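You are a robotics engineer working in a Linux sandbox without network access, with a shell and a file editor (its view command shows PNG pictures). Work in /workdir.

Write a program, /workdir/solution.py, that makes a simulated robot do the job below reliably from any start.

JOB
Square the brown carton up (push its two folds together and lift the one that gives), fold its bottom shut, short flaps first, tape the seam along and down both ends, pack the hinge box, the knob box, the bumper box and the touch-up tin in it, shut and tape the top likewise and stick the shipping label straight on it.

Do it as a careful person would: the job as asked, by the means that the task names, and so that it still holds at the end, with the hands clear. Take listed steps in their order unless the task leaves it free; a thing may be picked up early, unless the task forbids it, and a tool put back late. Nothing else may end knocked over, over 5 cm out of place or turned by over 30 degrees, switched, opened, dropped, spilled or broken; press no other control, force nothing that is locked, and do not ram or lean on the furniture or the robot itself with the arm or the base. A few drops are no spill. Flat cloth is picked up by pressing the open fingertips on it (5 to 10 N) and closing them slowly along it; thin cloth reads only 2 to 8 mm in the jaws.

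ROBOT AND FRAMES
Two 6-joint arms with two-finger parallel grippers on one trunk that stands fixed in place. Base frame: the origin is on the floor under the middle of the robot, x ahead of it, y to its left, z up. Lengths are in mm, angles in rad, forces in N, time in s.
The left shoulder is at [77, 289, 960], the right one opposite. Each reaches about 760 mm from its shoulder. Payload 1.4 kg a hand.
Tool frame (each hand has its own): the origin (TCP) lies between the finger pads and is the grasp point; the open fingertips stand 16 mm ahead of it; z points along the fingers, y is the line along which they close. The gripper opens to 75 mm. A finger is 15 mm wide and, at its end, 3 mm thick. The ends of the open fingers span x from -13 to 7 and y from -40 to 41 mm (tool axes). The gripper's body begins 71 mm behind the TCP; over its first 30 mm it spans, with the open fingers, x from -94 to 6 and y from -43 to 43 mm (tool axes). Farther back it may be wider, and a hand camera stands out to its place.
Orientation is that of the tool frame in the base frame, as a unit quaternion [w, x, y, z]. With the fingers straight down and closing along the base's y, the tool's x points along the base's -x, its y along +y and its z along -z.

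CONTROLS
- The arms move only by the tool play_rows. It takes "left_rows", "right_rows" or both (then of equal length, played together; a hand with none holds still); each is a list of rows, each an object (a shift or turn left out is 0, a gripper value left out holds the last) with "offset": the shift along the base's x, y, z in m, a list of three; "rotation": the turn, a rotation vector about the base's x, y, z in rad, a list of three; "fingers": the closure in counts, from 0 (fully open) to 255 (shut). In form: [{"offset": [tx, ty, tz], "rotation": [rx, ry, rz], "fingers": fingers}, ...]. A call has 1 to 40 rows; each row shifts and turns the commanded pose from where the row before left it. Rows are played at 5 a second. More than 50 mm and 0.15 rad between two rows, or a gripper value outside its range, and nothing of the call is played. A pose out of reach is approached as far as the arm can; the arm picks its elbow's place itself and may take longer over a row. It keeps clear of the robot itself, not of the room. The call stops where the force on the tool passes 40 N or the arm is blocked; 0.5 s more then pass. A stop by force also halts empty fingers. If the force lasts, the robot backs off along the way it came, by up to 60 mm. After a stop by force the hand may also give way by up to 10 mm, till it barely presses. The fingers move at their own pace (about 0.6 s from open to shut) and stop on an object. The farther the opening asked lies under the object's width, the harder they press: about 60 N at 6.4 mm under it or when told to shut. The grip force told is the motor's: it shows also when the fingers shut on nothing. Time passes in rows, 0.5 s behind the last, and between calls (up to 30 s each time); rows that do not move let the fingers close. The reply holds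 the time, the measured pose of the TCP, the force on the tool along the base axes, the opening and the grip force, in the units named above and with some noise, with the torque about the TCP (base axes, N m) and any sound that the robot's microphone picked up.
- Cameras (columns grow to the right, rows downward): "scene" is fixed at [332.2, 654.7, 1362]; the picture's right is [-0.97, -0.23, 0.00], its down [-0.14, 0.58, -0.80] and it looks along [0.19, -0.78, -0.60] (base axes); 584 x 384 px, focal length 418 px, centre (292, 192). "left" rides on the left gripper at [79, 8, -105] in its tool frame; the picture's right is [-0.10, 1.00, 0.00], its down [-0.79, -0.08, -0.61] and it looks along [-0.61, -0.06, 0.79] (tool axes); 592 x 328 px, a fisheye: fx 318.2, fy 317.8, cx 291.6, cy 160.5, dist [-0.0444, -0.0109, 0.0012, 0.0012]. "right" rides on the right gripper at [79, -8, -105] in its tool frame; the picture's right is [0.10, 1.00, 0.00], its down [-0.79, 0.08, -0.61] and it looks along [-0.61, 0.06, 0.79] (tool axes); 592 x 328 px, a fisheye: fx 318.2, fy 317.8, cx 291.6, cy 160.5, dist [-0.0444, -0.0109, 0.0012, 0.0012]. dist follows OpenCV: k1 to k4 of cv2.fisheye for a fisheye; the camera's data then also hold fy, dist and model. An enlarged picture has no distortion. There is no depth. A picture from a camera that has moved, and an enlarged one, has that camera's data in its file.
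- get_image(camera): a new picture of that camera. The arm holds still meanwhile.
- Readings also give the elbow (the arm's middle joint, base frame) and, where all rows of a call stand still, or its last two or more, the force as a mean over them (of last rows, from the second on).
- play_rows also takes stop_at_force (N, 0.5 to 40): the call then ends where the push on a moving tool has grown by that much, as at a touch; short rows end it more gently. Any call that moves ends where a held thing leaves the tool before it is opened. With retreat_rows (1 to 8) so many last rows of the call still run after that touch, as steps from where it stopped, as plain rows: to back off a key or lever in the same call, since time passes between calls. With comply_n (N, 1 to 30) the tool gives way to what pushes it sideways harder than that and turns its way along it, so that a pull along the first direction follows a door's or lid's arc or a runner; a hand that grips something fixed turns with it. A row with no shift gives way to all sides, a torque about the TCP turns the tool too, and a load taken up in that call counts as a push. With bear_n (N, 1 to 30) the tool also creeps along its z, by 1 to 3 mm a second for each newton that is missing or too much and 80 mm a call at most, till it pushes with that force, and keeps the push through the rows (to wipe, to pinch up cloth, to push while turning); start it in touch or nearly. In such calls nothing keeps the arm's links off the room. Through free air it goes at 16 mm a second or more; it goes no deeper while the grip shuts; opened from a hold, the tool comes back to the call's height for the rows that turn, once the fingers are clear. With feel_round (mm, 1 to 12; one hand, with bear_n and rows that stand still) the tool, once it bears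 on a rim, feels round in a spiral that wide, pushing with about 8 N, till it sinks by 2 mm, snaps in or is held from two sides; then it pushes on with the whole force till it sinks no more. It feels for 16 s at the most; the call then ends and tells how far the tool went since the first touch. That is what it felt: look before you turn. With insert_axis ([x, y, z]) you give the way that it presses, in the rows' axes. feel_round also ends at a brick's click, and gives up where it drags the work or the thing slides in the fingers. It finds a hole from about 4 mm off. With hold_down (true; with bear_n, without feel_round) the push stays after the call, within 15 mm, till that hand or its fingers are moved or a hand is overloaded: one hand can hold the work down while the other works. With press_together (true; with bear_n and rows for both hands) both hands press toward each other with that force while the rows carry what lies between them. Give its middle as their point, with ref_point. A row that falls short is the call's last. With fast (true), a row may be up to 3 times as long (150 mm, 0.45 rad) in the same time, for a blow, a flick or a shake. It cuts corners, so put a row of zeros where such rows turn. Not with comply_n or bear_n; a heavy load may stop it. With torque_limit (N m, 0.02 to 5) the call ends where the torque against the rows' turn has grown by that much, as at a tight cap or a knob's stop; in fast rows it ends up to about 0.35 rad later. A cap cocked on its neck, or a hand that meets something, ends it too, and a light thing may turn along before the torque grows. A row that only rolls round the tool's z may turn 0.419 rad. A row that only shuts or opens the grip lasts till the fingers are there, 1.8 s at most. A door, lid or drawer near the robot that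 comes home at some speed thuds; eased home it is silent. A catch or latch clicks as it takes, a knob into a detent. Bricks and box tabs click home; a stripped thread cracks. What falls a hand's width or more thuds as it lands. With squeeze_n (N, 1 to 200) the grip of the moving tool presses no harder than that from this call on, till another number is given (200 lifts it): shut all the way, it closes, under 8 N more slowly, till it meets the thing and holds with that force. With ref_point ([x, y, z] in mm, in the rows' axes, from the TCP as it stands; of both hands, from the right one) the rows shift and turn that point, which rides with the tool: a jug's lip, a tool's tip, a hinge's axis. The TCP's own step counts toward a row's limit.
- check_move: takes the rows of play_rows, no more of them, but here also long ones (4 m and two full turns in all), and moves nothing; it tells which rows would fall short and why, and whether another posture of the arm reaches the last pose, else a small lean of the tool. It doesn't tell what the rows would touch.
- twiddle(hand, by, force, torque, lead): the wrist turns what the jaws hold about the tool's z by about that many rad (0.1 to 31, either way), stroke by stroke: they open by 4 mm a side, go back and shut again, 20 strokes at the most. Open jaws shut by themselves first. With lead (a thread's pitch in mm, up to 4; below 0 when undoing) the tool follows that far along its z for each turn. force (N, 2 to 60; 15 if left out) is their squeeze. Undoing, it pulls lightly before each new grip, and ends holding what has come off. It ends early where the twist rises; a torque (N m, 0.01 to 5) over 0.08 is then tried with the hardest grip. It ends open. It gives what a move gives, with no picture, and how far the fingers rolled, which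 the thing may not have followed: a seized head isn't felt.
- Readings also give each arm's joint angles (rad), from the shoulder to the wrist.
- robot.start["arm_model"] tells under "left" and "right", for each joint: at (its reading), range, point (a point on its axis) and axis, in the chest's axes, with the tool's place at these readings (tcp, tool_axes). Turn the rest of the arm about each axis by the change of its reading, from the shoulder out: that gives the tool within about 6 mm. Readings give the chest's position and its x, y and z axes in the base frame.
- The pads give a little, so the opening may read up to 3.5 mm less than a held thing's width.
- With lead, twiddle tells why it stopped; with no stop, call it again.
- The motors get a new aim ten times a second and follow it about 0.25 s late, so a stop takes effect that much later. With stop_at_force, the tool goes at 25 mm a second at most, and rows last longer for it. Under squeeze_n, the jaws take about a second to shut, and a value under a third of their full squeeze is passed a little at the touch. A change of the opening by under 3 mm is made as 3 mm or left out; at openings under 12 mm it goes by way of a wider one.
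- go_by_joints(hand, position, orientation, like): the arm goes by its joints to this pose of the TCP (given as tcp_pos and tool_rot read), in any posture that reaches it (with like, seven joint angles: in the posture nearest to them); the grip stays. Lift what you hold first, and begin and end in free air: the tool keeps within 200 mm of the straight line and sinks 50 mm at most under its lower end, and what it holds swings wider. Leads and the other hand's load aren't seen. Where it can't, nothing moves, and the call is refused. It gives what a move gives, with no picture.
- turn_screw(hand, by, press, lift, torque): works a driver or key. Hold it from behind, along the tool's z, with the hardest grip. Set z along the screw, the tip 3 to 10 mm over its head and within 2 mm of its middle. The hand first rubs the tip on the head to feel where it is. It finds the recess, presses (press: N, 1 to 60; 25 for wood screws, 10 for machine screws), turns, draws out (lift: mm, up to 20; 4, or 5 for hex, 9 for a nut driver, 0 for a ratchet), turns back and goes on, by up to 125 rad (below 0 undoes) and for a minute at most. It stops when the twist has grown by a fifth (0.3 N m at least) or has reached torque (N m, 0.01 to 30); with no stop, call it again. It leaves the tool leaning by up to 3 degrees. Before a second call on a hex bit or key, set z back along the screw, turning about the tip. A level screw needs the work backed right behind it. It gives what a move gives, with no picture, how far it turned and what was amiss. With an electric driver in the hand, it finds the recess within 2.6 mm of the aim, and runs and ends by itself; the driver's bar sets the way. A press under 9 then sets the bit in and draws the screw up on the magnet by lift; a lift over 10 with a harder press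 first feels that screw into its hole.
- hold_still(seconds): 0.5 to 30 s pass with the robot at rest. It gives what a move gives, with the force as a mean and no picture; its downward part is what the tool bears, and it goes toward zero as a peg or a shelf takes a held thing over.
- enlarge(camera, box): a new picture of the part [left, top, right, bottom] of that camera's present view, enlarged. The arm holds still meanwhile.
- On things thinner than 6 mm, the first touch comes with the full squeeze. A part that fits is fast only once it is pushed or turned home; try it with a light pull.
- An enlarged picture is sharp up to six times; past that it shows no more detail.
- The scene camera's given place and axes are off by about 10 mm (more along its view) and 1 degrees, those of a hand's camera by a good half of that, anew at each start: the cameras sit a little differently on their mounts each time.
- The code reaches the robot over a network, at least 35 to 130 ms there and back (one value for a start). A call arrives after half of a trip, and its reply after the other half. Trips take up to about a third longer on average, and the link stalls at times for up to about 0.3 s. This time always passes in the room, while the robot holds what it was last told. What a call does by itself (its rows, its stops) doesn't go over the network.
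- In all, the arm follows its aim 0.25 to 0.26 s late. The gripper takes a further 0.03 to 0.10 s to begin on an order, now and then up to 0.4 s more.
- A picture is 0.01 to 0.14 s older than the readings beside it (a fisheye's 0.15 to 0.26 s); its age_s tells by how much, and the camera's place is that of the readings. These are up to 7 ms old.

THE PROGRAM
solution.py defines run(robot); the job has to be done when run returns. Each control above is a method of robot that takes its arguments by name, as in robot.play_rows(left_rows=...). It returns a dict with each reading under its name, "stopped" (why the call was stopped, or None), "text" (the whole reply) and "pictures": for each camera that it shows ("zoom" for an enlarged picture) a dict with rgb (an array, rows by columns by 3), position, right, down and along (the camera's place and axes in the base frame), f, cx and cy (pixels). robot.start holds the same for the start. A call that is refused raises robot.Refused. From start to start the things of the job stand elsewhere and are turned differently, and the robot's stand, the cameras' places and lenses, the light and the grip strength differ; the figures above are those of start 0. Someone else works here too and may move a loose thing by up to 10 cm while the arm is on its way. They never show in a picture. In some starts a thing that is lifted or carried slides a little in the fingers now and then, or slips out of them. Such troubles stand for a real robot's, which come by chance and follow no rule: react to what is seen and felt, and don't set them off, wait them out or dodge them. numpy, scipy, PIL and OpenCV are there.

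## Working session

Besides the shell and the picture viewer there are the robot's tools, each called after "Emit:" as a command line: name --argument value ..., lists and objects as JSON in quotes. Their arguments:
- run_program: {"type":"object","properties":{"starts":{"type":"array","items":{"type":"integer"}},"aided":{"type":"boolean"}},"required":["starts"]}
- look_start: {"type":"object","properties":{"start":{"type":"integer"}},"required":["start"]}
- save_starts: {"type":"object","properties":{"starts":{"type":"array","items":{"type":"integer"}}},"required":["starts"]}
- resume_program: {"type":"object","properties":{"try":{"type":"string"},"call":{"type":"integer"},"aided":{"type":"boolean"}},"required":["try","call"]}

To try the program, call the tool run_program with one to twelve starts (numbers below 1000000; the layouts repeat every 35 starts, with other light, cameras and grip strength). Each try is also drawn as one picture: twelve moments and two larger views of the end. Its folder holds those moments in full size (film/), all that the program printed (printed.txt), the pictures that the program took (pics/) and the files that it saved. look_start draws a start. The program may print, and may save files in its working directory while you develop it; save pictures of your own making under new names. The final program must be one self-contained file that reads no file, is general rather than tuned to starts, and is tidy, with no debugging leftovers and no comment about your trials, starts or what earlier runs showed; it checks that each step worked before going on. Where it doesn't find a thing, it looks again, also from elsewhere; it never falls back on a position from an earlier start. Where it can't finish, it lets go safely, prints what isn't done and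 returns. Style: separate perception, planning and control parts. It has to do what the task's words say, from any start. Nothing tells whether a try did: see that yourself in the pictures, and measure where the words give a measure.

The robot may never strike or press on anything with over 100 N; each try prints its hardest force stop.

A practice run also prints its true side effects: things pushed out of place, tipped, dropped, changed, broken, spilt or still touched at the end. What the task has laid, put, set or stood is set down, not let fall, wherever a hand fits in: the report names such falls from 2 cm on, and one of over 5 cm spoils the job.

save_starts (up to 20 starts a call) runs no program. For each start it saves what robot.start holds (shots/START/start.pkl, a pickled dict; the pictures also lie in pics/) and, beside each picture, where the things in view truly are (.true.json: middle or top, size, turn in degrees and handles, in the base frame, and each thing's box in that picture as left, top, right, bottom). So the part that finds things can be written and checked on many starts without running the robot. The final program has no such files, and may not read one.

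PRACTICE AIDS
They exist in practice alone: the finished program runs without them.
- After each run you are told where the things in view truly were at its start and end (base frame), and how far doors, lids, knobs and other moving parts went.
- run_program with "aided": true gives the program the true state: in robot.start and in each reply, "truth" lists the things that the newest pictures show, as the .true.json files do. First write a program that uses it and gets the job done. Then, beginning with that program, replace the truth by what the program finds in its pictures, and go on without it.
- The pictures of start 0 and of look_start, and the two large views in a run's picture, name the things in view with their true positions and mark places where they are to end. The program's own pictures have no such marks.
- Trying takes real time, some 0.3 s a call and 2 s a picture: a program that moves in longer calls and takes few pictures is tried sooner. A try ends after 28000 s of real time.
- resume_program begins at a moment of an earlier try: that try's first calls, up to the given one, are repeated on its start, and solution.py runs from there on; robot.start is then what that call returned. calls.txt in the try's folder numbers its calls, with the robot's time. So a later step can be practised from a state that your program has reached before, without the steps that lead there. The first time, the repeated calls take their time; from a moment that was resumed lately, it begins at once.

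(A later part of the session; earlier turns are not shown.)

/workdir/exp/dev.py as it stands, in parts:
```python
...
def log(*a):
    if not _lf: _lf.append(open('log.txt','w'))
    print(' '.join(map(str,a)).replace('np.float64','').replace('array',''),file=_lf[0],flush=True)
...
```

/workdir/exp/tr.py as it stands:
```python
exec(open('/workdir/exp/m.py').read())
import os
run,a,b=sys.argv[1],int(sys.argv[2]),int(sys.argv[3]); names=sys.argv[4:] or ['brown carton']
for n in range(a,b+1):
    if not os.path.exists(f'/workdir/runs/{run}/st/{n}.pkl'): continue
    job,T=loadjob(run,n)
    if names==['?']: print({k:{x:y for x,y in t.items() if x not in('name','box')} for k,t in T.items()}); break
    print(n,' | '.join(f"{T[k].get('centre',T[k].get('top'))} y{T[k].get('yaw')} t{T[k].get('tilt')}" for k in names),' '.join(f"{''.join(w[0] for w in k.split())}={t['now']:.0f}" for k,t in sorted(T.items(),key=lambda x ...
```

```bash
cd /workdir; cat > lg <<'E'
#!/bin/bash
# lg run a b [pattern]
awk -v a=$2 -v b=$3 '/^#[0-9]/{n=substr($1,2)+0} n>=a&&n<=b' /workdir/runs/$1/log.txt | grep -E "${4:-.}" | sed 's/ at call / @/; s/ cpu.*//; s/  */ /g; s/\[ /[/g; s/ \]/]/g' | cut -c1-${W:-150}
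E
chmod +x lg; ./lg 068_start17 0 9999 "==|FAIL|GAVE|ERROR|STOP|leant|snap" | uniq -c; ./lg 068_start17 0 9999 "^  R |FAIL" | grep -B5 "FAIL the tape" | head -42; tail -12 runs/068_start17/log.txt | cut -c1-200
```

```text
      1 == 1 survey @70 t115.7
      1 == 2 clear_table @92 t165.3
      1 == 3 park_gun @111 t193.1
      1 == 4 square_up @202 t356.1
      1 == 5 roll_over [(0, 0, 25), 24, 876.7] @222 t401.1
      1 == 6 fold_flaps ['turn', 90] @277 t539.9
      1 FAIL the tape gun's roller is stuck 4 ['tape_seam', 'start_tape', 'steer']
      1  TEXT 334 heard: snap
      1 FAIL the tape gun's roller is stuck 4 ['tape_seam', 'start_tape', 'steer']
      1  TEXT 386 heard: snap
      1  TEXT 472 heard: snap
      1 == 7 tape_seam @487 t980.4
      1 == 8 rest ['left'] @488 t987.7
      3 FAIL the goods do not stay where they are put 2 ['gather_goods']
      1 == 9 gather_goods @1240 t2572.0
      1 == 10 turn_to ['turn', 90] @1280 t2646.8
      1 == 11 roll_over [(0, 0, 0), 35, 828.7] @1300 t2687.5
      1 == 12 roll_over [(-22, 0, 25), 30, 792.55] @1320 t2729.5
      1 == 13 pack_good ['knob box', -27, 747.4, -59] @1382 t2837.3
      1  TEXT 1413 the right forearm leant on something, up to 5 N
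      1 == 14 pack_good ['bumper box', 22, 745.4, 66] @1424 t2904.2
      1 == 15 pack_good ['hinge box', 3, 747.4] @1457 t2958.3
      1 == 16 pack_good ['touch-up tin', 4, 792.4] @1490 t3010.8
      1 == 17 find_carton @1497 t3026.5
      1 FAIL a short flap does not stay down 2 ['fold_flaps']
      1 == 18 fold_flaps ['pack', 114] @1583 t3225.6
      1 FAIL the tape gun's roller is stuck 4 ['tape_seam', 'start_tape', 'steer']
      1  TEXT 1639 heard: snap
      1 FAIL the tape gun's roller is stuck 4 ['tape_seam', 'start_tape', 'steer']
      1  TEXT 1689 heard: snap
      1 FAIL the tape gun's roller is stuck 4 ['tape_seam', 'start_tape', 'steer']
      1  TEXT 1745 heard: snap
      1 FAIL the tape gun's roller is stuck 4 ['tape_seam', 'start_tape', 'steer']
      1 GAVE UP
 R [-135.7 0. -12.] [-134.4 -3.1 -7.6] [1.7 -8.1 -7.3] [31, 80]
 R [-133.7 0. 15.] [-132.7 -4.1 21.2] [1.2 -8.1 -7.5] [28, 80]
 R [-134.4 0. 10.7] [-134.7 2.4 7.1] [0.4 -1.3 -1.1] [37, 80]
 R [-133.7 0. 16.2] [-132.2 -3.6 24.] [1.3 -9.1 -8.1] [27, 80]
 R [-134.7 0. 9.9] [-134.5 4.1 4.9] [0.3 -1.5 -1.1] [38, 80]
FAIL the tape gun's roller is stuck 4 ['tape_seam', 'start_tape', 'steer']
--
 R [-135.7 -0. -8.6] [-133.1 -3.5 -2.] [1.6 -8.6 -7.9] [29, 79]
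 R [-133.7 0. 15.] [-133. -3.3 21.2] [1.1 -8. -7.4] [28, 79]
 R [-134.2 -0. 10.6] [-134.5 4.3 6.2] [0.3 -1.3 -1.] [38, 79]
 R [-133.7 -0. 16.8] [-135. -2.3 23.3] [1.2 -8.8 -7.9] [28, 79]
 R [-132.7 -0. 10.9] [-134.1 6.5 4.6] [0.2 -0.4 0.2] [40, 79]
FAIL the tape gun's roller is stuck 4 ['tape_seam', 'start_tape', 'steer']
--
 R [-135.7 0. -8.6] [-134.3 -5.7 -3.] [0.5 -6.3 -6.6] [30, 82]
 R [-133.7 0. 15.] [-131.2 -4.7 20.7] [0. -7.6 -7.5] [28, 82]
 R [-135.5 0. 11.] [-136.9 1.9 6.7] [-1. 3.6 4.] [35, 82]
 R [-133.2 0. 16.8] [-130.7 -6.5 26.2] [0.2 -8.8 -8.6] [25, 82]
 R [-135.3 0. 9.] [-135.2 2.1 3.1] [-1.2 5.5 5.8] [36, 82]
FAIL the tape gun's roller is stuck 4 ['tape_seam', 'start_tape', 'steer']
--
 R [-135.7 0. -33.] [-134.8 -1. -30.6] [5.2 6.4 6.] [51, 95]
 R [-135.7 0. -13.1] [-81.9 -6.4 16.6] [4.8 -10.5 -9.6] [25, 95]
 R [-135.7 0. -31.] [-74.4 -16. 12.7] [-0.9 5.2 1.8] [13, 95]
 R [-135.7 0. -46.2] [-69.4 -27.7 14.1] [-1.4 6.5 1.] [1, 95]
 R [-135.7 0. -62.4] [-65.5 -39.3 15.2] [-1. 5.5 -1.5] [15, 95]
FAIL the tape gun's roller is stuck 4 ['tape_seam', 'start_tape', 'steer']
--
 R [-135.7 0. -12.] [-135.8 -2.7 -7.6] [2.2 -10.7 -10.2] [30, 83]
 R [-133.7 0. 15.] [-135.2 -3.5 20.5] [1.6 -10.4 -9.9] [28, 83]
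 R [-132.7 0. 11.2] [-133.9 4.6 6.1] [-0.2 0.3 1.3] [35, 83]
 R [-132.5 0. 17.4] [-133.5 -5.6 26.] [1.6 -10.8 -10.2] [25, 83]
 R [-132.6 0. 9.7] [-136.3 5.6 2.8] [-0.2 0.7 1.9] [36, 83]
FAIL the tape gun's roller is stuck 4 ['tape_seam', 'start_tape', 'steer']
--
 R [-135.7 0. -8.4] [-133.2 -5.9 -0.6] [2.1 -10.2 -10.] [27, 82]
 R [-133.7 0. 15.] [-133.4 -4. 21.8] [1.7 -11. -10.4] [26, 82]
 R [-133.9 0. 10.2] [-134.3 6.4 3.8] [-0.2 -0.7 0.7] [36, 82]
 R [-133.5 0. 18.] [-132.9 -5. 26.8] [1.7 -11.3 -10.6] [25, 82]
 R [-134.1 0. 9.8] [-136. 5.3 2.3] [-0.3 2. 3.] [37, 82]
FAIL the tape gun's roller is stuck 4 ['tape_seam', 'start_tape', 'steer']
#1789 t3648.4 r aim [453.3  62.1 845.1] err [-2.9  4.3  1.7] [0.7 0.  1.3] P [ 0.3 -3.2 -9.4] w 75.1 g 82
  R [-135.7    0.    -8.4] [-133.2   -5.9   -0.6] [  2.1 -10.2 -10. ] [27, 82]
#1790 t3650.3 l aim [291.3  -9.8 860.1] err [ 1.9 -3.5  6.8] [-1.2 -0.5 -0.2] P [  6.   -9.4 -10.4] w 21.8 g 26
  R [-133.7    0.    15. ] [-133.4   -4.    21.8] [  1.7 -11.  -10.4] [26, 82]
#1791 t3651.3 l aim [291.   -9.9 855.3] err [-2.9  5.7 -6.4] [ 0.8  0.9 -0.1] P [ 0.1 -0.7  0.7] w 21.8 g 36
  R [-133.9    0.    10.2] [-134.3    6.4    3.8] [-0.2 -0.7  0.7] [36, 82]
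#1792 t3652.7 l aim [291.4  -9.8 863.1] err [ 2.6 -4.3  8.8] [-1.4 -0.7 -0.1] P [  6.2  -9.6 -10.6] w 21.8 g 25
  R [-133.5    0.    18. ] [-132.9   -5.    26.8] [  1.7 -11.3 -10.6] [25, 82]
#1793 t3653.7 l aim [290.9 -10.  854.9] err [-3.9  4.  -7.5] [ 0.7  1.  -0.2] P [-1.1  1.7  3. ] w 21.8 g 37
  R [-134.1    0.     9.8] [-136.     5.3    2.3] [-0.3  2.   3. ] [37, 82]
FAIL the tape gun's roller is stuck 4 ['tape_seam', 'start_tape', 'steer']
GAVE UP
```

```bash
cd /workdir; cat src/45_plangoods.py; ./lg 068_start17 0 9999 "MOVE|GOT" | head -24;  ./lg 068_start22 0 9999 "MOVE|GOT|FAIL|== (2|9|13) "
```

```text
# ----------------------------------------------------------------------------
# Planning: grips and places for the goods
# ----------------------------------------------------------------------------

BITE = 16.0
FINGER_ROOM = (14, 36, 0)
SHOULDER = vec(60, -300, 0)


def reach_of(pose):
    """Distance (mm) and heading (degrees) of a place from the right shoulder."""
    x, y, _ = pose.p - SHOULDER
    return np.hypot(x, y), np.degrees(np.arctan2(y, x))


class GoodsPlanner:
    """Finds how the right hand can move one of the goods among the other things."""

    def __init__(self, job, name):
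        self.job, self.arm = job, copy.copy(job.hands.right)
        self.pose, self.size = job.things[name], GOODS[name]
        self.round = self.size[0] == self.size[1]
        self.opening = min(75, self.size[1] + 20)
        self.others = job.surroundings(name)
        self.now = self.others + job.carton.panels
        self.later = self.others + Carton(standing(*job.places["pack"], PACK_YAW, ON_BOTTOM)).panels
        self.left = job.hands.left.spheres

    def fits(self, tool, obstacles, opening):
        self.arm.prepare((0, 0, 40), opening)
        return all(ease(self.arm, tool.shifted(shift), self.left, obstacles) > 0.4
                   for shift in (0, 30 * EZ, -50 * tool.R[:, 2]))

    def grips(self, pose, obstacles, leans=((0, 0),)):
        """The tool's poses in the good's frame that fit at a place, for some pitches and rolls."""
        for (pitch, roll), turned in itertools.product(leans, range(0, 360, 30 if self.round else 180)):
            grip = at_tip(EZ * (self.size[2] / 2 - BITE), rz(turned) @ rx(roll) @ ry(pitch) @ DOWN)
            if self.fits(pose @ grip, obstacles, self.opening):
                yield grip, at_tip(grip((0, 0, TIP)), rz(turned) @ ry(pitch) @ DOWN)

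    def gap(self, pose, boxes, spare=(0, 0, 0)):
        return box_gaps(placed(pose, box_spheres(np.add(self.size, spare))), boxes).min()

    def ready(self, pose):
        """Whether the good is out of the way there, and can be taken from straight above when it is packed."""
        return self.gap(pose, self.job.reserved) > 0 and any(self.grips(pose, self.later))

    def spots(self):
        """Free places on the table, the most out of the way first."""
        places = itertools.product(np.arange(self.job.edge + 42, 600, 16), np.arange(-620, -120, 16))
        kept = self.job.reserved + [(pose, np.add(size, FINGER_ROOM)) for pose, size in self.others if size[0] < 100]
        for x, y in sorted(places, key=lambda place: place[1] + 0.6 * place[0]):
            middle = np.array([(x, y, self.pose.p[2], 28)])
            if box_gaps(middle, self.now + self.job.reserved)[0] > 0:
                for yaw in range(0, 360, 30):
                    spot = standing(x, y, yaw, self.pose.p[2])
                    if self.gap(spot, kept) > 4 and self.gap(spot, self.now, FINGER_ROOM) > 4:
                        yield spot

    def relocation(self):
        """A grip, the way in which it comes to hold the good, and a place where the good is ready; or None."""
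        leans = sorted(itertools.product(range(-48, 49, 12), (0, -9, 9)), key=lambda lean: abs(lean[0]) + 3 * abs(lean[1]))
        grips = list(itertools.islice(self.grips(self.pose, self.now, leans), 2))
        for spot in self.spots() if grips else ():
            for grip, hold in grips:
                if self.fits(spot @ hold, self.now, self.opening) and self.ready(spot):
                    return grip, hold, spot
        return None

    def touches(self):
        """Openings and poses of the tool, in the good's frame, with which the fingertips can press on its top."""
        heading = reach_of(self.pose)[1]
        styles = [(32, 0, 0)] + [(0, roll, 10) for roll in (60, -60, 90, -90, 30, -30)]
        for (opening, roll, nearer), lean, swing in itertools.product(styles, (20, 35, 45, 53, 60, 68), (0, -20, 20)):
            top = self.pose.p + rz(heading) @ (-nearer, 0, self.size[2] / 2)
            tool = Pose(top, rz(heading + swing) @ ry(-lean) @ rz(roll) @ DOWN) @ Pose((-5, 0, -TIP))
            if self.fits(tool, self.now, opening):
                yield opening, self.pose.inverse() @ tool

    def drag(self):
        """An opening, the tool's pose on the good's top and a place that is better to reach; or None."""
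        def awkwardness(pose):
            distance, heading = reach_of(pose)
            return max(distance + (0 if self.round else abs(wrap(pose.yaw - heading, 180))), 480)

        least, touches = min(5, self.gap(self.pose, self.now) - 2), list(self.touches())
        goals = [Pose(self.pose.p + rz(heading)[:, 0] * length, rz(twist) @ self.pose.R) for length, twist, heading
                 in itertools.product((35, 60, 90, 130), (0, -25, 25, -50, 50), range(90, 300, 15))]
        for goal in sorted(goals, key=awkwardness):
            if awkwardness(goal) > awkwardness(self.pose) - 15:
                break
            if all(self.gap(self.pose.blend(goal, share), self.now) > least for share in (1, 0.8, 0.6, 0.4, 0.2)):
                for opening, touch in touches:
                    if (opening or self.pose.gap(goal)[1] < 0.1) and self.fits(goal @ touch, self.now, opening):
                        return opening, touch, goal
        return None


def next_move(job, names):
    """The name of a good that is not yet ready, with its relocation or else its drag; None if there is no such move."""
    planners = {name: GoodsPlanner(job, name) for name in sorted(names, key=lambda name: reach_of(job.things[name]))}
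    waiting = {name: planner for name, planner in planners.items() if not planner.ready(planner.pose)}
    for method, (name, planner) in itertools.product((GoodsPlanner.relocation, GoodsPlanner.drag), waiting.items()):
        plan = method(planner)
        if plan:
            return name, method, plan
    return None


 MOVE hinge box relocation [477.5 -195.3 762.5] 41 [324. -428. 762.5] 0
 GOT [322. -426.9 762.5] 0
 MOVE bumper box drag [704.9 -84.2 754.] -72 [579.4 -117.8 754.] -22
 GOT [702.7 -84.1 754.] -73
 MOVE bumper box drag [702.7 -84.1 754.] -73 [577.2 -117.8 754.] -23
 GOT [701.4 -83.3 754.] -73
 MOVE bumper box drag [701.4 -83.3 754.] -73 [575.8 -117. 754.] -23
 GOT [699.3 -82.3 754.] -73
 MOVE bumper box drag [699.3 -82.3 754.] -73 [573.7 -115.9 754.] -23
 GOT [698.6 -82.2 754.] -74
 MOVE bumper box drag [698.6 -82.2 754.] -74 [573.1 -115.9 754.] -24
 GOT [697.5 -81.4 754.] -74
 MOVE bumper box drag [697.5 -81.4 754.] -74 [571.9 -115.1 754.] -24
 GOT [697.2 -81.6 754.] -73
 MOVE bumper box drag [697.2 -81.6 754.] -73 [571.7 -115.2 754.] -23
 GOT [696.7 -81.3 754.] -72
 MOVE bumper box drag [696.7 -81.3 754.] -72 [571.1 -115. 754.] -22
 GOT [696.3 -81.5 754.] -73
 MOVE bumper box drag [696.3 -81.5 754.] -73 [570.8 -115.2 754.] -23
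 GOT [696.9 -81.5 754.] -73
 MOVE bumper box drag [696.9 -81.5 754.] -73 [571.3 -115.1 754.] -23
 GOT [696.3 -81.6 754.] -73
 MOVE bumper box drag [696.3 -81.6 754.] -73 [570.7 -115.2 754.] -23
 GOT [695.8 -81.7 754.] -74
 MOVE hinge box relocation [425.4 -132.1 762.5] 36 [376. -380. 762.5] 0
 GOT [370.7 -380.8 762.5] 0
 MOVE knob box relocation [524. -54.4 765.] -80 [376. -300. 765.] 0
 GOT [373.9 -298.4 765.] 0
== 2 clear_table @118 t194.3
 MOVE bumper box drag [741. -69.9 754.] -14 [654.1 -93.2 754.] -14
 GOT [740.1 -71.7 754.] -17
 MOVE bumper box drag [740.1 -71.7 754.] -17 [688.1 -101.7 754.] -17
 GOT [738.6 -72.3 754.] -16
 MOVE bumper box drag [738.6 -72.3 754.] -16 [686.7 -102.3 754.] -16
 GOT [736.5 -73.2 754.] -16
 MOVE bumper box drag [736.5 -73.2 754.] -16 [678.5 -88.7 754.] -16
 GOT [731.9 -73.7 754.] -16
 MOVE bumper box drag [731.9 -73.7 754.] -16 [674. -89.2 754.] -16
 GOT [730.5 -74.5 754.] -16
 MOVE bumper box drag [730.5 -74.5 754.] -16 [672.6 -90.1 754.] -16
 GOT [676.2 -89.5 754.] -15
 MOVE bumper box drag [676.2 -89.5 754.] -15 [546.2 -89.5 754.] 35
 GOT [547. -96. 754.] 30
 MOVE bumper box drag [547. -96. 754.] 30 [487. -96. 754.] 30
 GOT [494.5 -97.2 754.] 30
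== 9 gather_goods @488 t947.8
== 13 pack_good ['knob box', -27, 747.4, -59] @620 t1176.3
FAIL there is no room to grip the bumper box 2 ['pack_good']
FAIL there is no room to grip the bumper box 2 ['pack_good']
FAIL there is no room to grip the bumper box 2 ['pack_good']
FAIL there is no room to grip the bumper box 2 ['pack_good']
```

```bash
cd /workdir; ./lg 068_start17 488 520 | head -24;  ./lg 068_start17 1100 1240 "MOVE|GOT" | tail -14; ./lg 068_start22 425 475 "^#|MOVE|GOT" | head -40
```

```text
#488 t987.7 l aim [198.7 487. 1051.7] err [-2.9 2.6 -4.2] [-0.1 1.3 -0.1] P [0.4 -0.8 2.] w 74.7 g 10
 T#488 BBF=90 FBF=90 LBF=94 RBF=96 BTF=1 RTF=0 BW=92 LW=88 RW=88 C=[381.0, 120.0, 876.0] yaw -153.0 tilt 90
== 8 rest ['left'] @488 t987.7
 MOVE bumper box drag [704.9 -84.2 754.] -72 [579.4 -117.8 754.] -22
#489 t993.0 r aim [686. -90.5 801.] err [-3.1 3.7 -4.2] [0. 1.1 0.] P [0.9 -0.1 -0.2] w 31.4 g 9
 APP bumper box (([-1.7, 0.6, 0.]), (-2.1)) 0.86
#492 t995.9 r aim [703.3 -83.6 778.] err [-0.9 2.4 -3.5] [-0.5 0.4 0.6] P [-0.1 -0.2 0.2] w 31.4 g 16
#494 t998.0 r aim [703.3 -83.6 778.] err [-2.8 1.2 -7.2] [-0.1 1. -0.1] P [0.3 -0.1 -0.1] w 31.4 g 28
#495 t999.0 r aim [703.3 -83.6 778.] err [-0.9 0.4 -1.6] [0.2 0.1 -0.3] P [-0. -0.2 0.2] w 31.4 g 29
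#496 t1006.2 r aim [579.4 -117.8 768.] err [-16.2 -7.8 -25.4] [-2.5 3.8 -1.9] P [-0.8 -0.5 0.5] w 31.4 g 24
#497 t1008.2 r aim [572. -136.4 805.] err [-0.4 0.6 -1.] [-0.1 -0. -0.5] P [-0.5 -0.6 0.7] w 31.4 g 16
#498 t1013.5 r aim [570.1 -98.9 808.2] err [-0.8 3. -1.1] [0. 0.1 0.7] P [0.1 -0. -0.3] w 75.1 g 22
 LOC [702. -88. -80.] 0.77 0.76
 GOT [702.7 -84.1 754.] -73
 MOVE bumper box drag [702.7 -84.1 754.] -73 [577.2 -117.8 754.] -23
#501 t1019.4 r aim [683.8 -90.5 801.] err [-4.9 2.7 -10.2] [-0.4 1.2 0.] P [-0.7 -0.6 1.2] w 31.4 g 20
 APP bumper box (([2.6, 1.9, 0.]), (-0.3)) 0.86
#504 t1022.3 r aim [705.3 -82.2 778.] err [-1.2 1.9 -4.1] [-0.4 0.3 0.2] P [-0.3 -0.2 0.3] w 31.4 g 16
#506 t1024.3 r aim [705.3 -82.2 778.] err [0.2 1.5 -3.2] [-0.4 0.1 0.1] P [-0.1 -0. -0.2] w 31.4 g 23
#507 t1025.3 r aim [705.3 -82.2 778.] err [-2.5 -0.5 -5.3] [-0.1 0.7 0.2] P [-0.2 -0.1 0.3] w 31.4 g 28
#508 t1026.3 r aim [705.3 -82.2 778.] err [-1.6 -0.1 -0.4] [0.1 0.2 0.] P [0.2 0. -0.] w 31.4 g 28
#509 t1033.6 r aim [577.2 -117.8 768.] err [-16.6 -8.3 -24.7] [-2. 4.1 -1.5] P [-0.4 -0.3 0.4] w 31.4 g 16
#510 t1035.6 r aim [569.9 -136.3 805.] err [-1.6 0.6 1.4] [-0.2 0.1 -0.6] P [-0.3 -0.3 0.5] w 31.4 g 14
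#511 t1040.8 r aim [568.1 -98.9 807.9] err [-1.6 2.7 -3.4] [0.1 0.2 0.5] P [-0.1 -0.3 0.1] w 75.1 g 24
 MOVE bumper box drag [694.1 -80.8 754.] -70 [568.6 -114.4 754.] -20
 GOT [693.1 -82.3 754.] -68
 MOVE bumper box drag [693.1 -82.3 754.] -68 [567.5 -115.9 754.] -18
 GOT [692.7 -82.3 754.] -68
 MOVE bumper box drag [692.7 -82.3 754.] -68 [567.1 -115.9 754.] -18
 GOT [692.7 -82.8 754.] -67
 MOVE bumper box drag [692.7 -82.8 754.] -67 [567.1 -116.5 754.] -17
 GOT [691.2 -82.9 754.] -67
 MOVE bumper box drag [691.2 -82.9 754.] -67 [565.6 -116.5 754.] -17
 GOT [570. -119. 754.] -18
 MOVE bumper box drag [570. -119. 754.] -18 [480. -119. 754.] 7
 GOT [484. -120.1 754.] 6
 MOVE bumper box relocation [484. -120.1 754.] 6 [452. -380. 754.] 0
 GOT [442.6 -379.8 754.] -1
#425 t824.1 r aim [723.5 -76.6 778.] err [1.4 -0. 5.3] [-0.2 -0.4 0.] P [0.2 0.3 -0.1] w 0.0 g 27
#426 t827.5 r aim [669.1 -91.9 768.] err [-15.8 -3.2 -25.1] [-1.4 4.1 0.4] P [-1.4 -0.2 -0.4] w 0.0 g 12
#427 t829.5 r aim [650.1 -98.3 805.] err [-2.3 3.2 2.9] [0.5 -0.3 1.] P [-1.6 -0.7 1.2] w 0.0 g 22
#428 t836.6 r aim [659.3 -73.1 823.9] err [2.4 0.2 -3.5] [0.2 0.5 -0.] P [-0.3 -0.4 0.6] w 75.0 g 7
 GOT [731.9 -73.7 754.] -16
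 MOVE bumper box drag [731.9 -73.7 754.] -16 [674. -89.2 754.] -16
#431 t845.1 r aim [703.5 -83.3 801.] err [0.2 -0.9 -3.9] [-0.6 0.8 -0.8] P [0.3 0.3 -0.] w 0.0 g 26
#434 t847.8 r aim [722.1 -75.8 778.] err [2. 0.1 -3.7] [-0.6 0.1 -0.7] P [-1.3 0. 1.1] w 0.0 g 17
#436 t849.9 r aim [722.1 -75.8 778.] err [3.6 -1.5 -3.7] [-0.2 0.2 -0.2] P [-2.1 -0.2 0.9] w 0.0 g 24
#437 t850.9 r aim [722.1 -75.8 778.] err [0.6 0.1 -1.2] [-0.2 0.4 0.] P [-1.5 -0.3 0.9] w 0.0 g 29
#438 t854.2 r aim [664.5 -92.4 768.] err [-15.2 -7.2 -24.9] [-1.3 4.3 -0.6] P [-1.1 0.1 -0.9] w 0.0 g 10
#439 t856.2 r aim [645.6 -98.8 805.] err [-2.5 -3.4 1.] [0.2 0.2 -0.7] P [-0.6 0.2 0.4] w 0.0 g 20
#440 t862.9 r aim [643.5 -67.1 816.9] err [2.5 -0.1 -2.5] [0.2 0.4 0.3] P [-0.1 -0.3 0.4] w 74.9 g 7
 GOT [730.5 -74.5 754.] -16
 MOVE bumper box drag [730.5 -74.5 754.] -16 [672.6 -90.1 754.] -16
#443 t870.9 r aim [704.3 -83.4 803.7] err [-0. -1.4 -5.1] [-0.5 1. -0.4] P [0.2 0.3 0.5] w 0.0 g 8
#446 t873.6 r aim [719.9 -77.9 778.] err [2.2 0.1 -2.9] [-0.4 0. -0.] P [-0.9 -0. 0.9] w 0.0 g 18
#448 t875.6 r aim [719.9 -77.9 778.] err [0.7 0.4 -4.6] [0.1 0.5 -0.2] P [0.3 0. -0.4] w 0.0 g 25
#449 t876.6 r aim [719.9 -77.9 778.] err [-1.3 -0.5 -0.4] [0. 0.2 -0.2] P [0.5 0.1 -0.4] w 0.0 g 28
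#450 t880.2 r aim [663.1 -93.3 768.] err [-0.1 -0.7 2.5] [0.5 -0.6 -0.1] P [-1.4 -0.2 -3.3] w 0.0 g 29
#451 t882.2 r aim [646.3 -98.9 807.7] err [0.1 1.5 2.9] [0.4 -0.5 0.3] P [-1.2 -0.4 0.4] w 0.0 g 15
#452 t889.2 r aim [655.3 -76.1 823.6] err [6.3 0.9 2.6] [0.4 -0.5 0.1] P [-0.2 -0.2 0.] w 74.6 g 13
 GOT [676.2 -89.5 754.] -15
 MOVE bumper box drag [676.2 -89.5 754.] -15 [546.2 -89.5 754.] 35
#455 t895.0 r aim [658.5 -89.1 803.7] err [1. -0.5 -5.7] [-0.2 1.2 0.1] P [-0.2 -0. 0.8] w 31.8 g 22
#458 t897.8 r aim [676.8 -89.2 778.] err [2.5 0.2 -3.4] [0. 0.5 0.1] P [-0.4 -0. 1.2] w 31.8 g 16
#460 t899.8 r aim [676.8 -89.2 778.] err [1.6 -0.8 -3.7] [-0.2 0.6 -0.2] P [0.8 0.2 -1.] w 31.8 g 23
#461 t900.8 r aim [676.8 -89.2 778.] err [2.9 0.3 6.7] [0.2 -0.5 -0.2] P [1.4 0.5 -1.3] w 31.8 g 23
#462 t901.7 r aim [676.8 -89.2 778.] err [2.5 0.1 6.1] [0.1 -0.4 -0.1] P [1.2 0.5 -1.1] w 31.8 g 24
#463 t908.5 r aim [546.2 -89.5 768.] err [2.2 -2.6 2.2] [-0.1 -0.9 -0.6] P [-0.8 0.1 -3.] w 31.7 g 28
#464 t910.5 r aim [534.6 -102.8 807.7] err [1.2 -0.1 6.1] [0.4 -1.4 0.1] P [0. 0.2 -0.5] w 31.8 g 11
#465 t915.3 r aim [538.1 -65.3 802.2] err [2.9 -0.7 -3.4] [0. 0.3 0.1] P [-0.1 -0.3 0.6] w 74.8 g 9
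#468 t918.2 r aim [537.1 18.8 804.5] err [-1.9 -2.2 -4.7] [-0.1 1. -0.2] P [0.2 0.2 -0.2] w 74.8 g 17
 GOT [547. -96. 754.] 30
 MOVE bumper box drag [547. -96. 754.] 30 [487. -96. 754.] 30
#471 t924.2 r aim [539.1 -99.3 809.5] err [6.2 1.6 1.9] [0.1 -0.5 -0.3] P [-0.1 0.1 -0.4] w 32.4 g 18
#474 t926.9 r aim [545.5 -95.1 778.] err [2.7 -0.1 0.2] [-0.4 0.1 -0.2] P [0.2 0.3 -0.4] w 32.4 g 12
```

```bash
cd /workdir; W=170 ./lg 068_start5 0 9999 "==|FAIL|GAVE|STOP|TEXT|POP" ; tail -22 runs/068_start5/log.txt | cut -c1-180; echo; W=170 ./lg 068_start10 188 200
```

```text
== 1 survey @70 t115.2
== 2 clear_table @70 t115.2
== 3 park_gun @88 t159.7
 POP 7 17.17806650435628 [8.1 404.8 -22.5]
 POP 10 12.98356583630375 [8.6 406.8 -21.8]
 POP 13 11.906317269556771 [8.6 407.1 -22.4]
 POP 15 10.061454364269368 [8.3 407.8 -22.6]
 POP (12,) 16.028626556947984 [8.3 404.3 -36.9]
 POP (18,) 18.218651785868165 [7.2 401.5 -52.4]
 POP (25, 35) 19.351342802125867 [7.5 392.8 -95.4]
FAIL the carton's folds do not give 4 ['square_up', 'open_carton', 'break_folds']
 STOP 202 stopped in row 4 (right hand): the force on the tool passed its limit at 40 N (the readings are from after the stop); the commanded pose is now the measured one
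FAIL an arm was held up on its way 8 ['square_up', 'open_carton', 'break_folds', 'move']
 POP 7 16.33309314690449 [10.3 405.4 -19.7]
 POP 10 15.366000316648453 [9.5 405.8 -21.4]
 POP 13 13.832674582085108 [9.9 406.4 -21.5]
 POP 15 12.334774223979425 [9.6 407. -21.8]
 POP (12,) 17.180430938679365 [10.9 404. -33.6]
 POP (18,) 22.792809336070494 [9.4 398.4 -53.8]
 POP (25, 35) 35.42557830498882 [10.2 378.9 -96.5]
 POP (35, 45, 55, 65) 67.05768430727441 [6.8 308.8 -151.4]
 POP (75, 85, 95) 100.48735338167752 [3.2 212.6 -162.5]
 POP (102, 108) 113.52066975300167 [0.5 174.1 -153.7]
== 4 square_up @253 t443.4
== 5 roll_over [(0, 0, 25), 24, 876.7] @272 t484.2
== 6 fold_flaps ['turn', 90] @324 t618.8
 TEXT 367 heard: rip
 TEXT 368 heard: rip
 TEXT 369 heard: rip
 TEXT 374 heard: rip
 TEXT 376 heard: rip
 TEXT 377 heard: rip
 TEXT 379 heard: rip, rip
 TEXT 380 heard: rip, rip
 TEXT 381 heard: rip
 TEXT 385 heard: rip
 TEXT 386 heard: rip
 TEXT 387 heard: rip
 TEXT 394 heard: snap
== 7 tape_seam @409 t799.8
== 8 rest ['left'] @410 t807.8
 TEXT 432 right hand out of reach, approached as far as the arm can: row 1 (row 1: the arm would meet the robot's body; short by 22.0 mm and 0.017 rad)
FAIL an arm was held up on its way 8 ['gather_goods', 'relocate_good', 'lay_good', 'move']
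 if not attempt(job,step,*a): log('GAVE UP'); return
#439 t853.9 r aim [ 299.4 -313.9 1040.5] err [-1.3  0.2 -2.3] [0.1 0.7 0.2] P [ 0.  -0.   0.4] w 74.9 g 8
#440 t855.5 l aim [ 203.3  488.6 1051.3] err [-0.4 -0.  -2.5] [-0.4  0.5 -0. ] P [ 0.  -0.1  0.4] w 74.9 g 1
#441 t861.0 l aim [395.2 162.5 980.9] err [-0.5  0.2 -1.6] [0.2 0.  0.3] P [ 0.1 -0.2 -0.2] w 74.9 g 17
#444 t866.5 r aim [ 394.   -36.3 1012.3] err [-2.3 -0.2 -4.1] [-0.5  0.6  0.3] P [0.7 0.4 0.1] w 74.9 g 7
   FC [-1.   2.6  0.4  0.5  2.7  0.9  0.8  0. ] [ 0.5  0.6  0.3  0.4  9.7  9.8  9.6 10. ] [(0.93), (0.93), (0.12)] 87.27688819733112 [92.7 90.9 90.8 90. ]
ERROR    ~~~~~^^^^^
  File "solution.py", line 2273, in steps
    if not attempt(job,step,*a): log('GAVE UP'); return
           ~~~~~~~^^^^^^^^^^^^^
  File "solution.py", line 2177, in attempt
    step(job, *details)
    ~~~~^^^^^^^^^^^^^^^
  File "solution.py", line 2016, in gather_goods
    move = next_move(job, names)
  File "solution.py", line 1000, in next_move
    planners = {name: GoodsPlanner(job, name) for name in sorted(names, key=lambda name: reach_of(job.things[name]))}
                                                          ~~~~~~^^^^^^^^^^^^^^^^^^^^^^^^^^^^^^^^^^^^^^^^^^^^^^^^^^^^
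  File "solution.py", line 1000, in <lambda>
    planners = {name: GoodsPlanner(job, name) for name in sorted(names, key=lambda name: reach_of(job.things[name]))}
                                                                                                  ~~~~~~~~~~^^^^^^
KeyError: 'bumper box'


#191 t326.3 l aim [426.1 302.8 754.5] err [-3.8 -0.7 -2.7] [-0.2 0.8 0.3] P [0.1 0.2 0.3] w 0.0 g 11
#191 t326.3 r aim [423.7 -123.1 761.9] err [-2.1 0.5 -2.8] [0.1 1. -0.2] P [0.1 -0.4 0.2] w 14.4 g 16
#193 t328.4 l aim [426.1 302.8 754.5] err [-2.1 -0.5 -2.2] [-0.1 0.4 0.2] P [-0.1 0. -0.1] w 0.0 g 25
#193 t328.4 r aim [423.7 -123.1 761.9] err [-5.1 -0.4 -6.] [-0.2 1.1 -0.1] P [0.2 -0.4 0.6] w 14.4 g 12
#194 t329.5 l aim [426.1 302.8 754.5] err [2. 0.7 0.3] [0. -0.4 -0.] P [-0.2 -0.2 -0.4] w 0.0 g 19
#194 t329.5 r aim [423.7 -123.1 761.9] err [1.1 0.4 0.1] [-0.3 -0.4 -0.2] P [-0.3 -0.3 0.4] w 14.4 g 23
#195 t330.5 l aim [426.1 302.8 754.5] err [-1.4 0.2 1.5] [-0. 0. -0.1] P [0.2 -0.2 -0.4] w 0.0 g 11
 STOP 196 stopped in row 4 (left hand): the force on the tool passed its limit at 40 N (the readings are from after the stop); the commanded pose is now the measured one 
FAIL an arm was held up on its way 8 ['square_up', 'open_carton', 'break_folds', 'move']
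#197 t333.9 l aim [420.5 300. 802.] err [-0.4 0.1 -4.] [0.2 -0.1 -0.1] P [-0.4 0. 0.6] w 0.0 g 19
#198 t335.9 r aim [423.4 -124.1 810.2] err [-0.3 0. -3.3] [-0. 0.1 -0.1] P [-0.3 -0.2 0.2] w 14.4 g 20
#199 t338.8 r aim [298.9 -302.5 1041.7] err [-0.6 0.8 -3.] [-0.2 -0.2 0.1] P [-0.5 -0.1 1.7] w 74.9 g 11
```

```bash
cd /workdir; for s in 3 8 10 12 17 22; do echo -n "$s: "; grep POP runs/068_start$s/log.txt | sed -E 's/.*POP (\(?[0-9]+)[^ ]* .*[) ]([0-9]+)\.[0-9]{4,}.*/\1:\2/; s/.*POP ([0-9]+) ([0-9]+)\..*/\1:\2/; s/.*POP \(([0-9]+),\) ([0-9]+)\..*/(\1:\2/' | tr '\n' ' '; echo; done; grep -B2 -A1 POP runs/068_start5/log.txt | head -28 | sed 's/  */ /g' | cut -c1-130 | sed 's/B[BT]F.*LW/LW/'; grep -B2 -A1 POP runs/068_start8/log.txt | head -20 | sed 's/  */ /g' | cut -c1-130| sed 's/B[BT]F.*LW/LW/'
```

```text
3: 7:11 10:7 13:2 15:0 (12:11 (18:18 (25:34 (35:68 (75:100 (102:113 
8: 7:11 10:6 13:0 15:0 (12:11 (18:17 (25:35 (35:67 (75:99 (102:113 
10: 7:15 10:12 13:8 15:3 (12:13 (18:21 (25:35 (35:67 (75:99 (102:113 
12: 7:12 10:11 13:5 15:0 (12:12 (18:18 (25:37 (35:68 (75:100 (102:112 
17: 7:13 10:9 13:5 15:2 (12:12 (18:19 (25:35 (35:68 (75:102 (102:114 
22: 7:11 10:8 13:0 15:0 (12:10 (18:16 (25:34 (35:66 (75:100 (102:114 
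#159 t277.0 l aim [433. 296. 742.5] err [ 0.4 -1.6 -1.7] [-0. -0.3 -0.3] P [-0.3 -4.9 -2.6] w 0.0 g 24
#159 t277.0 r aim [ 420.5 -112.5 764.4] err [ 4.8 2.2 -1. ] [-0. -1.2 0.4] P [-0.6 7.1 -5. ] w 13.9 g 22
 POP 7 17.17806650435628 [ 8.1 404.8 -22.5]
 T#159 FBF=0 LBF=0 RBF=0 FTF=0 LTF=0 RTF=0 BW=178 LW=2 RW=2 C=[435.0, 174.0, 746.0] yaw -92.0 tilt 2
#160 t278.4 l aim [433. 296. 742.5] err [ 0.4 -1. -1.7] [ 0.2 -0.4 -0.3] P [-0.4 -7.4 -2.6] w 0.0 g 35
#160 t278.4 r aim [ 420.5 -112.5 764.4] err [ 4.2 0.8 -1.8] [-0.1 -1.1 0.2] P [-0.2 9.6 0.3] w 13.5 g 56
 POP 10 12.98356583630375 [ 8.6 406.8 -21.8]
 T#160 FBF=0 LBF=0 RBF=0 FTF=0 LTF=0 RTF=0 BW=178 LW=2 RW=2 C=[435.0, 174.0, 746.0] yaw -92.0 tilt 2
#161 t279.8 l aim [433. 296. 742.5] err [ 0.3 -0.5 -1.9] [ 0.2 -0.4 -0.1] P [-0.6 -9.8 -2.4] w 0.0 g 46
#161 t279.8 r aim [ 420.5 -112.5 764.4] err [ 4.2 0.9 -1.3] [-0.2 -1. 0.2] P [-0.1 12.6 0.1] w 13.2 g 68
 POP 13 11.906317269556771 [ 8.6 407.1 -22.4]
 T#161 FBF=0 LBF=0 RBF=0 FTF=0 LTF=0 RTF=0 BW=173 LW=7 RW=7 C=[435.0, 174.0, 742.0] yaw -92.0 tilt 0
#162 t281.0 l aim [433. 296. 742.5] err [ 0.3 -0.1 -1.8] [ 0.2 -0.5 -0.1] P [ -0.7 -11.4 -2.5] w 0.0 g 54
#162 t281.0 r aim [ 420.5 -112.5 764.4] err [ 4.5 0.7 -1.1] [-0.3 -1. 0.1] P [-0.1 14.7 -0. ] w 13.2 g 75
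 POP 15 10.061454364269368 [ 8.3 407.8 -22.6]
 T#162 FBF=0 LBF=0 RBF=0 FTF=0 LTF=0 RTF=0 BW=173 LW=7 RW=7 C=[435.0, 174.0, 742.0] yaw -92.0 tilt 0
#163 t282.4 l aim [433. 296. 742.5] err [ 0. -0.9 -2.1] [ 0.1 -0.4 -0.2] P [-0.5 -8.1 -1.4] w 0.0 g 41
#163 t282.4 r aim [ 420.6 -110.1 779. ] err [ 4.1 0.9 -1.7] [ 0.4 -1. 0.4] P [ 0. 10.7 -0.5] w 13.5 g 56
 POP (12,) 16.028626556947984 [ 8.3 404.3 -36.9]
 T#163 FBF=0 LBF=0 RBF=0 FTF=0 LTF=0 RTF=0 BW=168 LW=12 RW=12 C=[435.0, 174.0, 742.0] yaw -92.0 tilt 0
#164 t283.8 l aim [433. 296. 742.5] err [-0.3 -0.8 -1.6] [ 0.1 -0.2 -0.3] P [-0.4 -6.7 -1.7] w 0.0 g 34
#164 t283.8 r aim [ 420.8 -105.5 796.2] err [ 4.7 -0.9 -2.9] [ 0.2 -0.9 0.3] P [-0.1 9.2 -0.7] w 13.5 g 50
 POP (18,) 18.218651785868165 [ 7.2 401.5 -52.4]
 T#164 FBF=0 LBF=0 RBF=0 FTF=0 LTF=0 RTF=0 BW=167 LW=13 RW=13 C=[435.0, 174.0, 745.0] yaw -92.0 tilt 2
#165 t285.9 l aim [433. 296. 742.6] err [-0.1 3.6 -2.1] [ 0.8 -0.5 -0. ] P [-0.1 -3.2 -0.1] w 0.0 g 16
#165 t285.9 r aim [421.4 -83.1 841.2] err [ 3.9 -10.2 -5.3] [-2. -0.5 -0.1] P [-0. 6.2 -0.9] w 13.9 g 38
 POP (25, 35) 19.351342802125867 [ 7.5 392.8 -95.4]
 T#165 FBF=0 LBF=0 RBF=0 FTF=0 LTF=0 RTF=0 BW=168 LW=12 RW=12 C=[435.0, 180.0, 759.0] yaw -92.0 tilt 8
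#128 t213.7 l aim [419.7 283. 742.5] err [ 2.5 -3.2 -2.2] [-0.5 -0.5 -0.1] P [ 0.1 -4. -1.6] w 0.0 g 22
#128 t213.7 r aim [ 427.6 -125.6 764.4] err [ 1.6 -1.6 2.9] [-0.1 0.3 -0.3] P [-0.7 8.1 -7.2] w 13.3 g 25
 POP 7 11.656440877830786 [ -7. 407. -27.]
 T#128 LW=2 RW=2 C=[426.0, 154.0, 747.0] yaw -89.0 tilt 2
#129 t215.1 l aim [419.7 283. 742.5] err [ 2.2 -2.7 -2.2] [-0.5 -0.6 0.2] P [-0. -6.4 -1.5] w 0.0 g 32
#129 t215.1 r aim [ 427.6 -125.6 764.4] err [ 1.2 -2.4 1.9] [-0.3 0.4 -0.3] P [ 0. 10.9 -1.8] w 12.8 g 56
 POP 10 6.787539342966245 [ -6.9 408.4 -26.1]
 T#129 LW=8 RW=8 C=[426.0, 154.0, 742.0] yaw -89.0 tilt 0
#130 t216.7 l aim [419.7 283. 742.5] err [ 2.3 -2.4 -2. ] [-0.4 -0.4 0.1] P [ 0. -8.9 -1.7] w 0.0 g 43
#130 t216.7 r aim [ 427.6 -125.6 764.4] err [ 1.6 -2.9 2.3] [-0.3 0.4 -0.3] P [-0.1 14.1 -2.2] w 12.5 g 68
 POP 13 0.0 [ -7.2 409.2 -26.2]
 T#130 LW=8 RW=8 C=[426.0, 154.0, 742.0] yaw -89.0 tilt 0
#131 t217.9 l aim [419.7 283. 742.5] err [ 2.5 -2.2 -2.5] [-0.3 -0.4 0.2] P [ -0.1 -10.5 -1.4] w 0.0 g 50
#131 t217.9 r aim [ 427.6 -125.6 764.4] err [ 1.7 -3.2 3.1] [-0.4 0.6 -0.4] P [-0. 16.3 -2.7] w 12.2 g 76
 POP 15 0.0 [ -7.1 409.7 -27.5]
 T#131 LW=8 RW=8 C=[426.0, 154.0, 742.0] yaw -89.0 tilt 0
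#132 t219.3 l aim [419.7 283. 742.5] err [ 2.2 -2.4 -1.9] [-0.4 -0.4 0. ] P [-0. -7.4 -0.8] w 0.0 g 38
#132 t219.3 r aim [ 427.6 -123.2 779. ] err [ 1.5 -2.3 1.2] [-0.6 -0.2 -0. ] P [-0.3 11.7 -1.7] w 12.8 g 55
 POP (12,) 11.309652530033205 [ -7.1 406.1 -39.6]
 T#132 LW=12 RW=12 C=[426.0, 154.0, 742.0] yaw -89.0 tilt 0
```

```bash
cd /workdir; ./lg 068_start3 0 9999 "==|FAIL|FOLD|AT " ; n=$(grep -n "FOLD" runs/068_start3/log.txt | sed -n 2p | cut -d: -f1); sed -n "$((n-16)),$((n+4))p" runs/068_start3/log.txt | sed 's/  */ /g' | cut -c1-150; for s in 8 10 12 17 22 5; do grep FOLD runs/068_start$s/log.txt | sed -E 's/\.[0-9]+//g; s/ *FOLD//' | tr '\n' ' '; echo; done
```

```text
== 1 survey @70 t117.6
== 2 clear_table @115 t194.3
== 3 park_gun @131 t216.9
FAIL the flat carton does not slide into place 3 ['square_up', 'slide_flat_carton']
== 4 square_up @246 t432.6
== 5 roll_over [(0, 0, 25), 24, 876.7] @265 t472.7
 AT [1.9 -4.5] 1.3
 FOLD {1: (156.0698555424375), 3: (155.56895825244277)}
 AT [5. -40.3] 45.8
 AT [-1.9 1.5] -0.6
 FOLD {2: (106.37605895757841), 0: (119.14362198594473)}
FAIL a long flap does not fold 2 ['fold_flaps']
 AT [-61.8 75.6] -4.8
 AT [6. -3.9] 1.3
 FOLD {2: (110.22987363199346), 0: (115.89836444980678)}
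FAIL a long flap does not fold 2 ['fold_flaps']
 AT [-58. 63.6] -2.7
 AT [4. -2.7] 1.9
 FOLD {2: (112.13640419456681), 0: (119.8419369962602)}
FAIL a long flap does not fold 2 ['fold_flaps']
 AT [-62.5 67.7] -2.1
 AT [-0.5 -6.3] 2.3
 FOLD {2: (114.80954258214028), 0: (117.39357929453489)}
FAIL a long flap does not fold 2 ['fold_flaps']
#293 t551.2 l aim [501.5 135.3 905.7] err [-1.8 0.6 -4.4] [0.6 0.9 0.3] P [-2.6 -2.9 0.3] w 0.0 g 24
#293 t551.2 r aim [331. -49.4 905.7] err [ 0.6 -1. -2.2] [-0.3 0. -0.2] P [ 3.1 3.8 -0.5] w 0.0 g 31
#294 t553.9 l aim [526.1 155.1 901.7] err [ 1.1 2.5 -2.8] [ 0.5 -0.1 0.4] P [-0.4 -0.5 -0.4] w 0.0 g 7
#294 t553.9 r aim [305.9 -65.1 901.7] err [ 0.5 -0.7 0.2] [ 0.1 -0.1 -0.4] P [ 0.9 1.3 -1.7] w 0.0 g 9
#295 t558.1 l aim [387.9 170.9 977. ] err [-4.3 0.2 -3.5] [-0.1 1.1 0.2] P [ 0.6 -0.1 -0.5] w 74.8 g 3
#298 t562.8 r aim [ 394.1 -42.1 1024. ] err [ 0.5 -1.8 -1.3] [-0.2 0.2 0.3] P [ 1.3 1.7 -0.5] w 75.0 g 5
 FC [-1.9 1.5 -0.6 3.3 -0.5 1.3 -1.5 -0.6] [0.4 0.7 0.3 0.4 0.7 9.9 1.2 9.9] [(0.91), (0.91), (0.91)] 91.23299163352362 [ 0.1 94.3 -2.3 92.7]
 FC [ -5.3 7.8 2.3 1.5 -3.8 0. -25.7 -0.1] [ 1.3 1.3 0.4 1. 1.3 10. 1.5 10. ] [(0.22), (0.2), (0.12)] 89.49960508805364 [ -3.2 93. -26.4 93.2]
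 AT [-1.9 1.5] -0.6
 LEAN [-0.3 -0.2 -7.2 -0.2 0.6 -1.3 8.2 4.9 0.4 5.6 2.7 3.8] [1 1 1 1 1 1 1 1 1 1 1 1 1 1]
#301 t573.5 l aim [338.5 121.1 992.6] err [-0.5 2.6 -3.9] [0.4 0.8 0.2] P [ 0.6 -1.2 -0.2] w 0.0 g 5
#302 t578.2 r aim [489.8 -28.1 992.6] err [ 0.8 -1.1 -1.5] [-0.2 0.5 0.1] P [ 0.4 0.6 -0. ] w 0.0 g 12
 BARE [0.0, 0.0]
#308 t582.9 l aim [338.5 121.1 992.6] err [0.3 2.1 0.5] [-0.1 0.3 0.5] P [ 1.5 -2.5 -1.6] w 0.0 g 18
#309 t586.5 l aim [399.6 58.7 926.9] err [ -8. 7.4 -15.6] [ 2.6 2.1 -0.3] P [ 0.2 -0.1 -4.7] w 0.0 g 21
#309 t586.5 r aim [428.6 34.3 926.9] err [ -3. -17.5 -32.8] [-6.1 1.9 -0.4] P [0.9 0. 4.6] w 0.0 g 9
 FOLD {2: (106.37605895757841), 0: (119.14362198594473)}
#311 t597.4 l aim [387.7 70.9 972.5] err [ 2.8 2.3 -1.6] [0. 0.2 0.7] P [ 0.1 -0.8 -0.5] w 0.0 g 8
#311 t597.4 r aim [440.6 22.1 972.5] err [-1.5 -2.5 -4.3] [-0.8 0.5 0.3] P [ 0.3 0.8 -0. ] w 0.0 g 16
#312 t603.1 l aim [388.3 166. 985.1] err [ 1. -1.6 3.5] [-0.5 -0.4 -0.3] P [ 0.8 -0.1 -1.3] w 74.5 g 9
#315 t609.0 r aim [ 392.2 -40.6 1024. ] err [-1.3 -1.3 -2.1] [0.1 0.5 0.2] P [ 1.4 2. -0.8] w 74.5 g 8
 {1: (157), 3: (154)}  {2: (89), 0: (86)}  {1: (159), 3: (154)}  {2: (90), 0: (86)} 
 {1: (156), 3: (155)}  {2: (88), 0: (87)}  {1: (156), 3: (157)}  {2: (89), 0: (87)} 
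 {1: (158), 3: (152)}  {2: (87), 0: (86)}  {1: (156), 3: (158)}  {2: (87), 0: (87)} 
 {1: (154), 3: (152)}  {2: (88), 0: (87)}  {1: (156), 3: (157)}  {1: (160), 3: (157)}  {2: (88), 0: (86)} 
 {1: (154), 3: (152)}  {2: (89), 0: (87)} 
 {1: (156), 3: (157)}  {2: (88), 0: (87)} 
```

```bash
cd /workdir; ls runs/068_start3/pics | wc -l; ls runs/068_start3/pics | grep -v json | sed -n '1,6p'; sed -n '305,312p' runs/068_start3/calls.txt | cut -c1-200; python3 exp/tr.py 068_start3 305 316 "brown carton" "front bottom flap" "back bottom flap"
```

```text
224
000_left.png
000_right.png
000_scene.png
005_left.png
009_left.png
012_left.png
305 580.6 s hold_still
306 580.7 s get_image
307 581.8 s hold_still
308 582.9 s play_rows
309 586.5 s play_rows
310 595.1 s hold_still
311 597.4 s play_rows
312 603.1 s play_rows
306 [352.0, 109.0, 876.0] y-136.0 t90 | [352.0, 109.0, 970.0] yNone tNone | [478.0, -11.0, 970.0] yNone tNone bbf=0 fbf=-0 lbf=97 rbf=96 btf=0 ftf=1 ltf=0 rtf=-0 bw=88 lw=92 rw=92
308 [352.0, 109.0, 876.0] y-136.0 t90 | [352.0, 109.0, 970.0] yNone tNone | [478.0, -11.0, 970.0] yNone tNone bbf=0 fbf=-0 lbf=97 rbf=96 btf=0 ftf=1 ltf=0 rtf=-0 bw=88 lw=92 rw=92
309 [311.0, 164.0, 876.0] y-141.0 t90 | [337.0, 131.0, 935.0] yNone tNone | [423.0, 35.0, 970.0] yNone tNone bbf=4 fbf=79 lbf=97 rbf=96 btf=-2 ftf=3 ltf=0 rtf=-0 bw=88 lw=92 rw=92
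311 [312.0, 164.0, 876.0] y-141.0 t90 | [331.0, 140.0, 957.0] yNone tNone | [423.0, 34.0, 970.0] yNone tNone bbf=4 fbf=46 lbf=97 rbf=96 btf=-1 ftf=2 ltf=0 rtf=-0 bw=88 lw=92 rw=92
312 [298.0, 188.0, 876.0] y-139.0 t90 | [318.0, 164.0, 957.0] yNone tNone | [409.0, 55.0, 970.0] yNone tNone bbf=1 fbf=46 lbf=97 rbf=95 btf=-1 ftf=2 ltf=0 rtf=-0 bw=91 lw=89 rw=89
314 [298.0, 188.0, 876.0] y-139.0 t90 | [318.0, 164.0, 957.0] yNone tNone | [409.0, 55.0, 970.0] yNone tNone bbf=1 fbf=46 lbf=97 rbf=95 btf=-1 ftf=2 ltf=0 rtf=-0 bw=91 lw=89 rw=89
315 [298.0, 188.0, 876.0] y-139.0 t90 | [318.0, 164.0, 957.0] yNone tNone | [409.0, 55.0, 970.0] yNone tNone bbf=1 fbf=46 lbf=97 rbf=95 btf=-1 ftf=2 ltf=0 rtf=-0 bw=91 lw=89 rw=89
```

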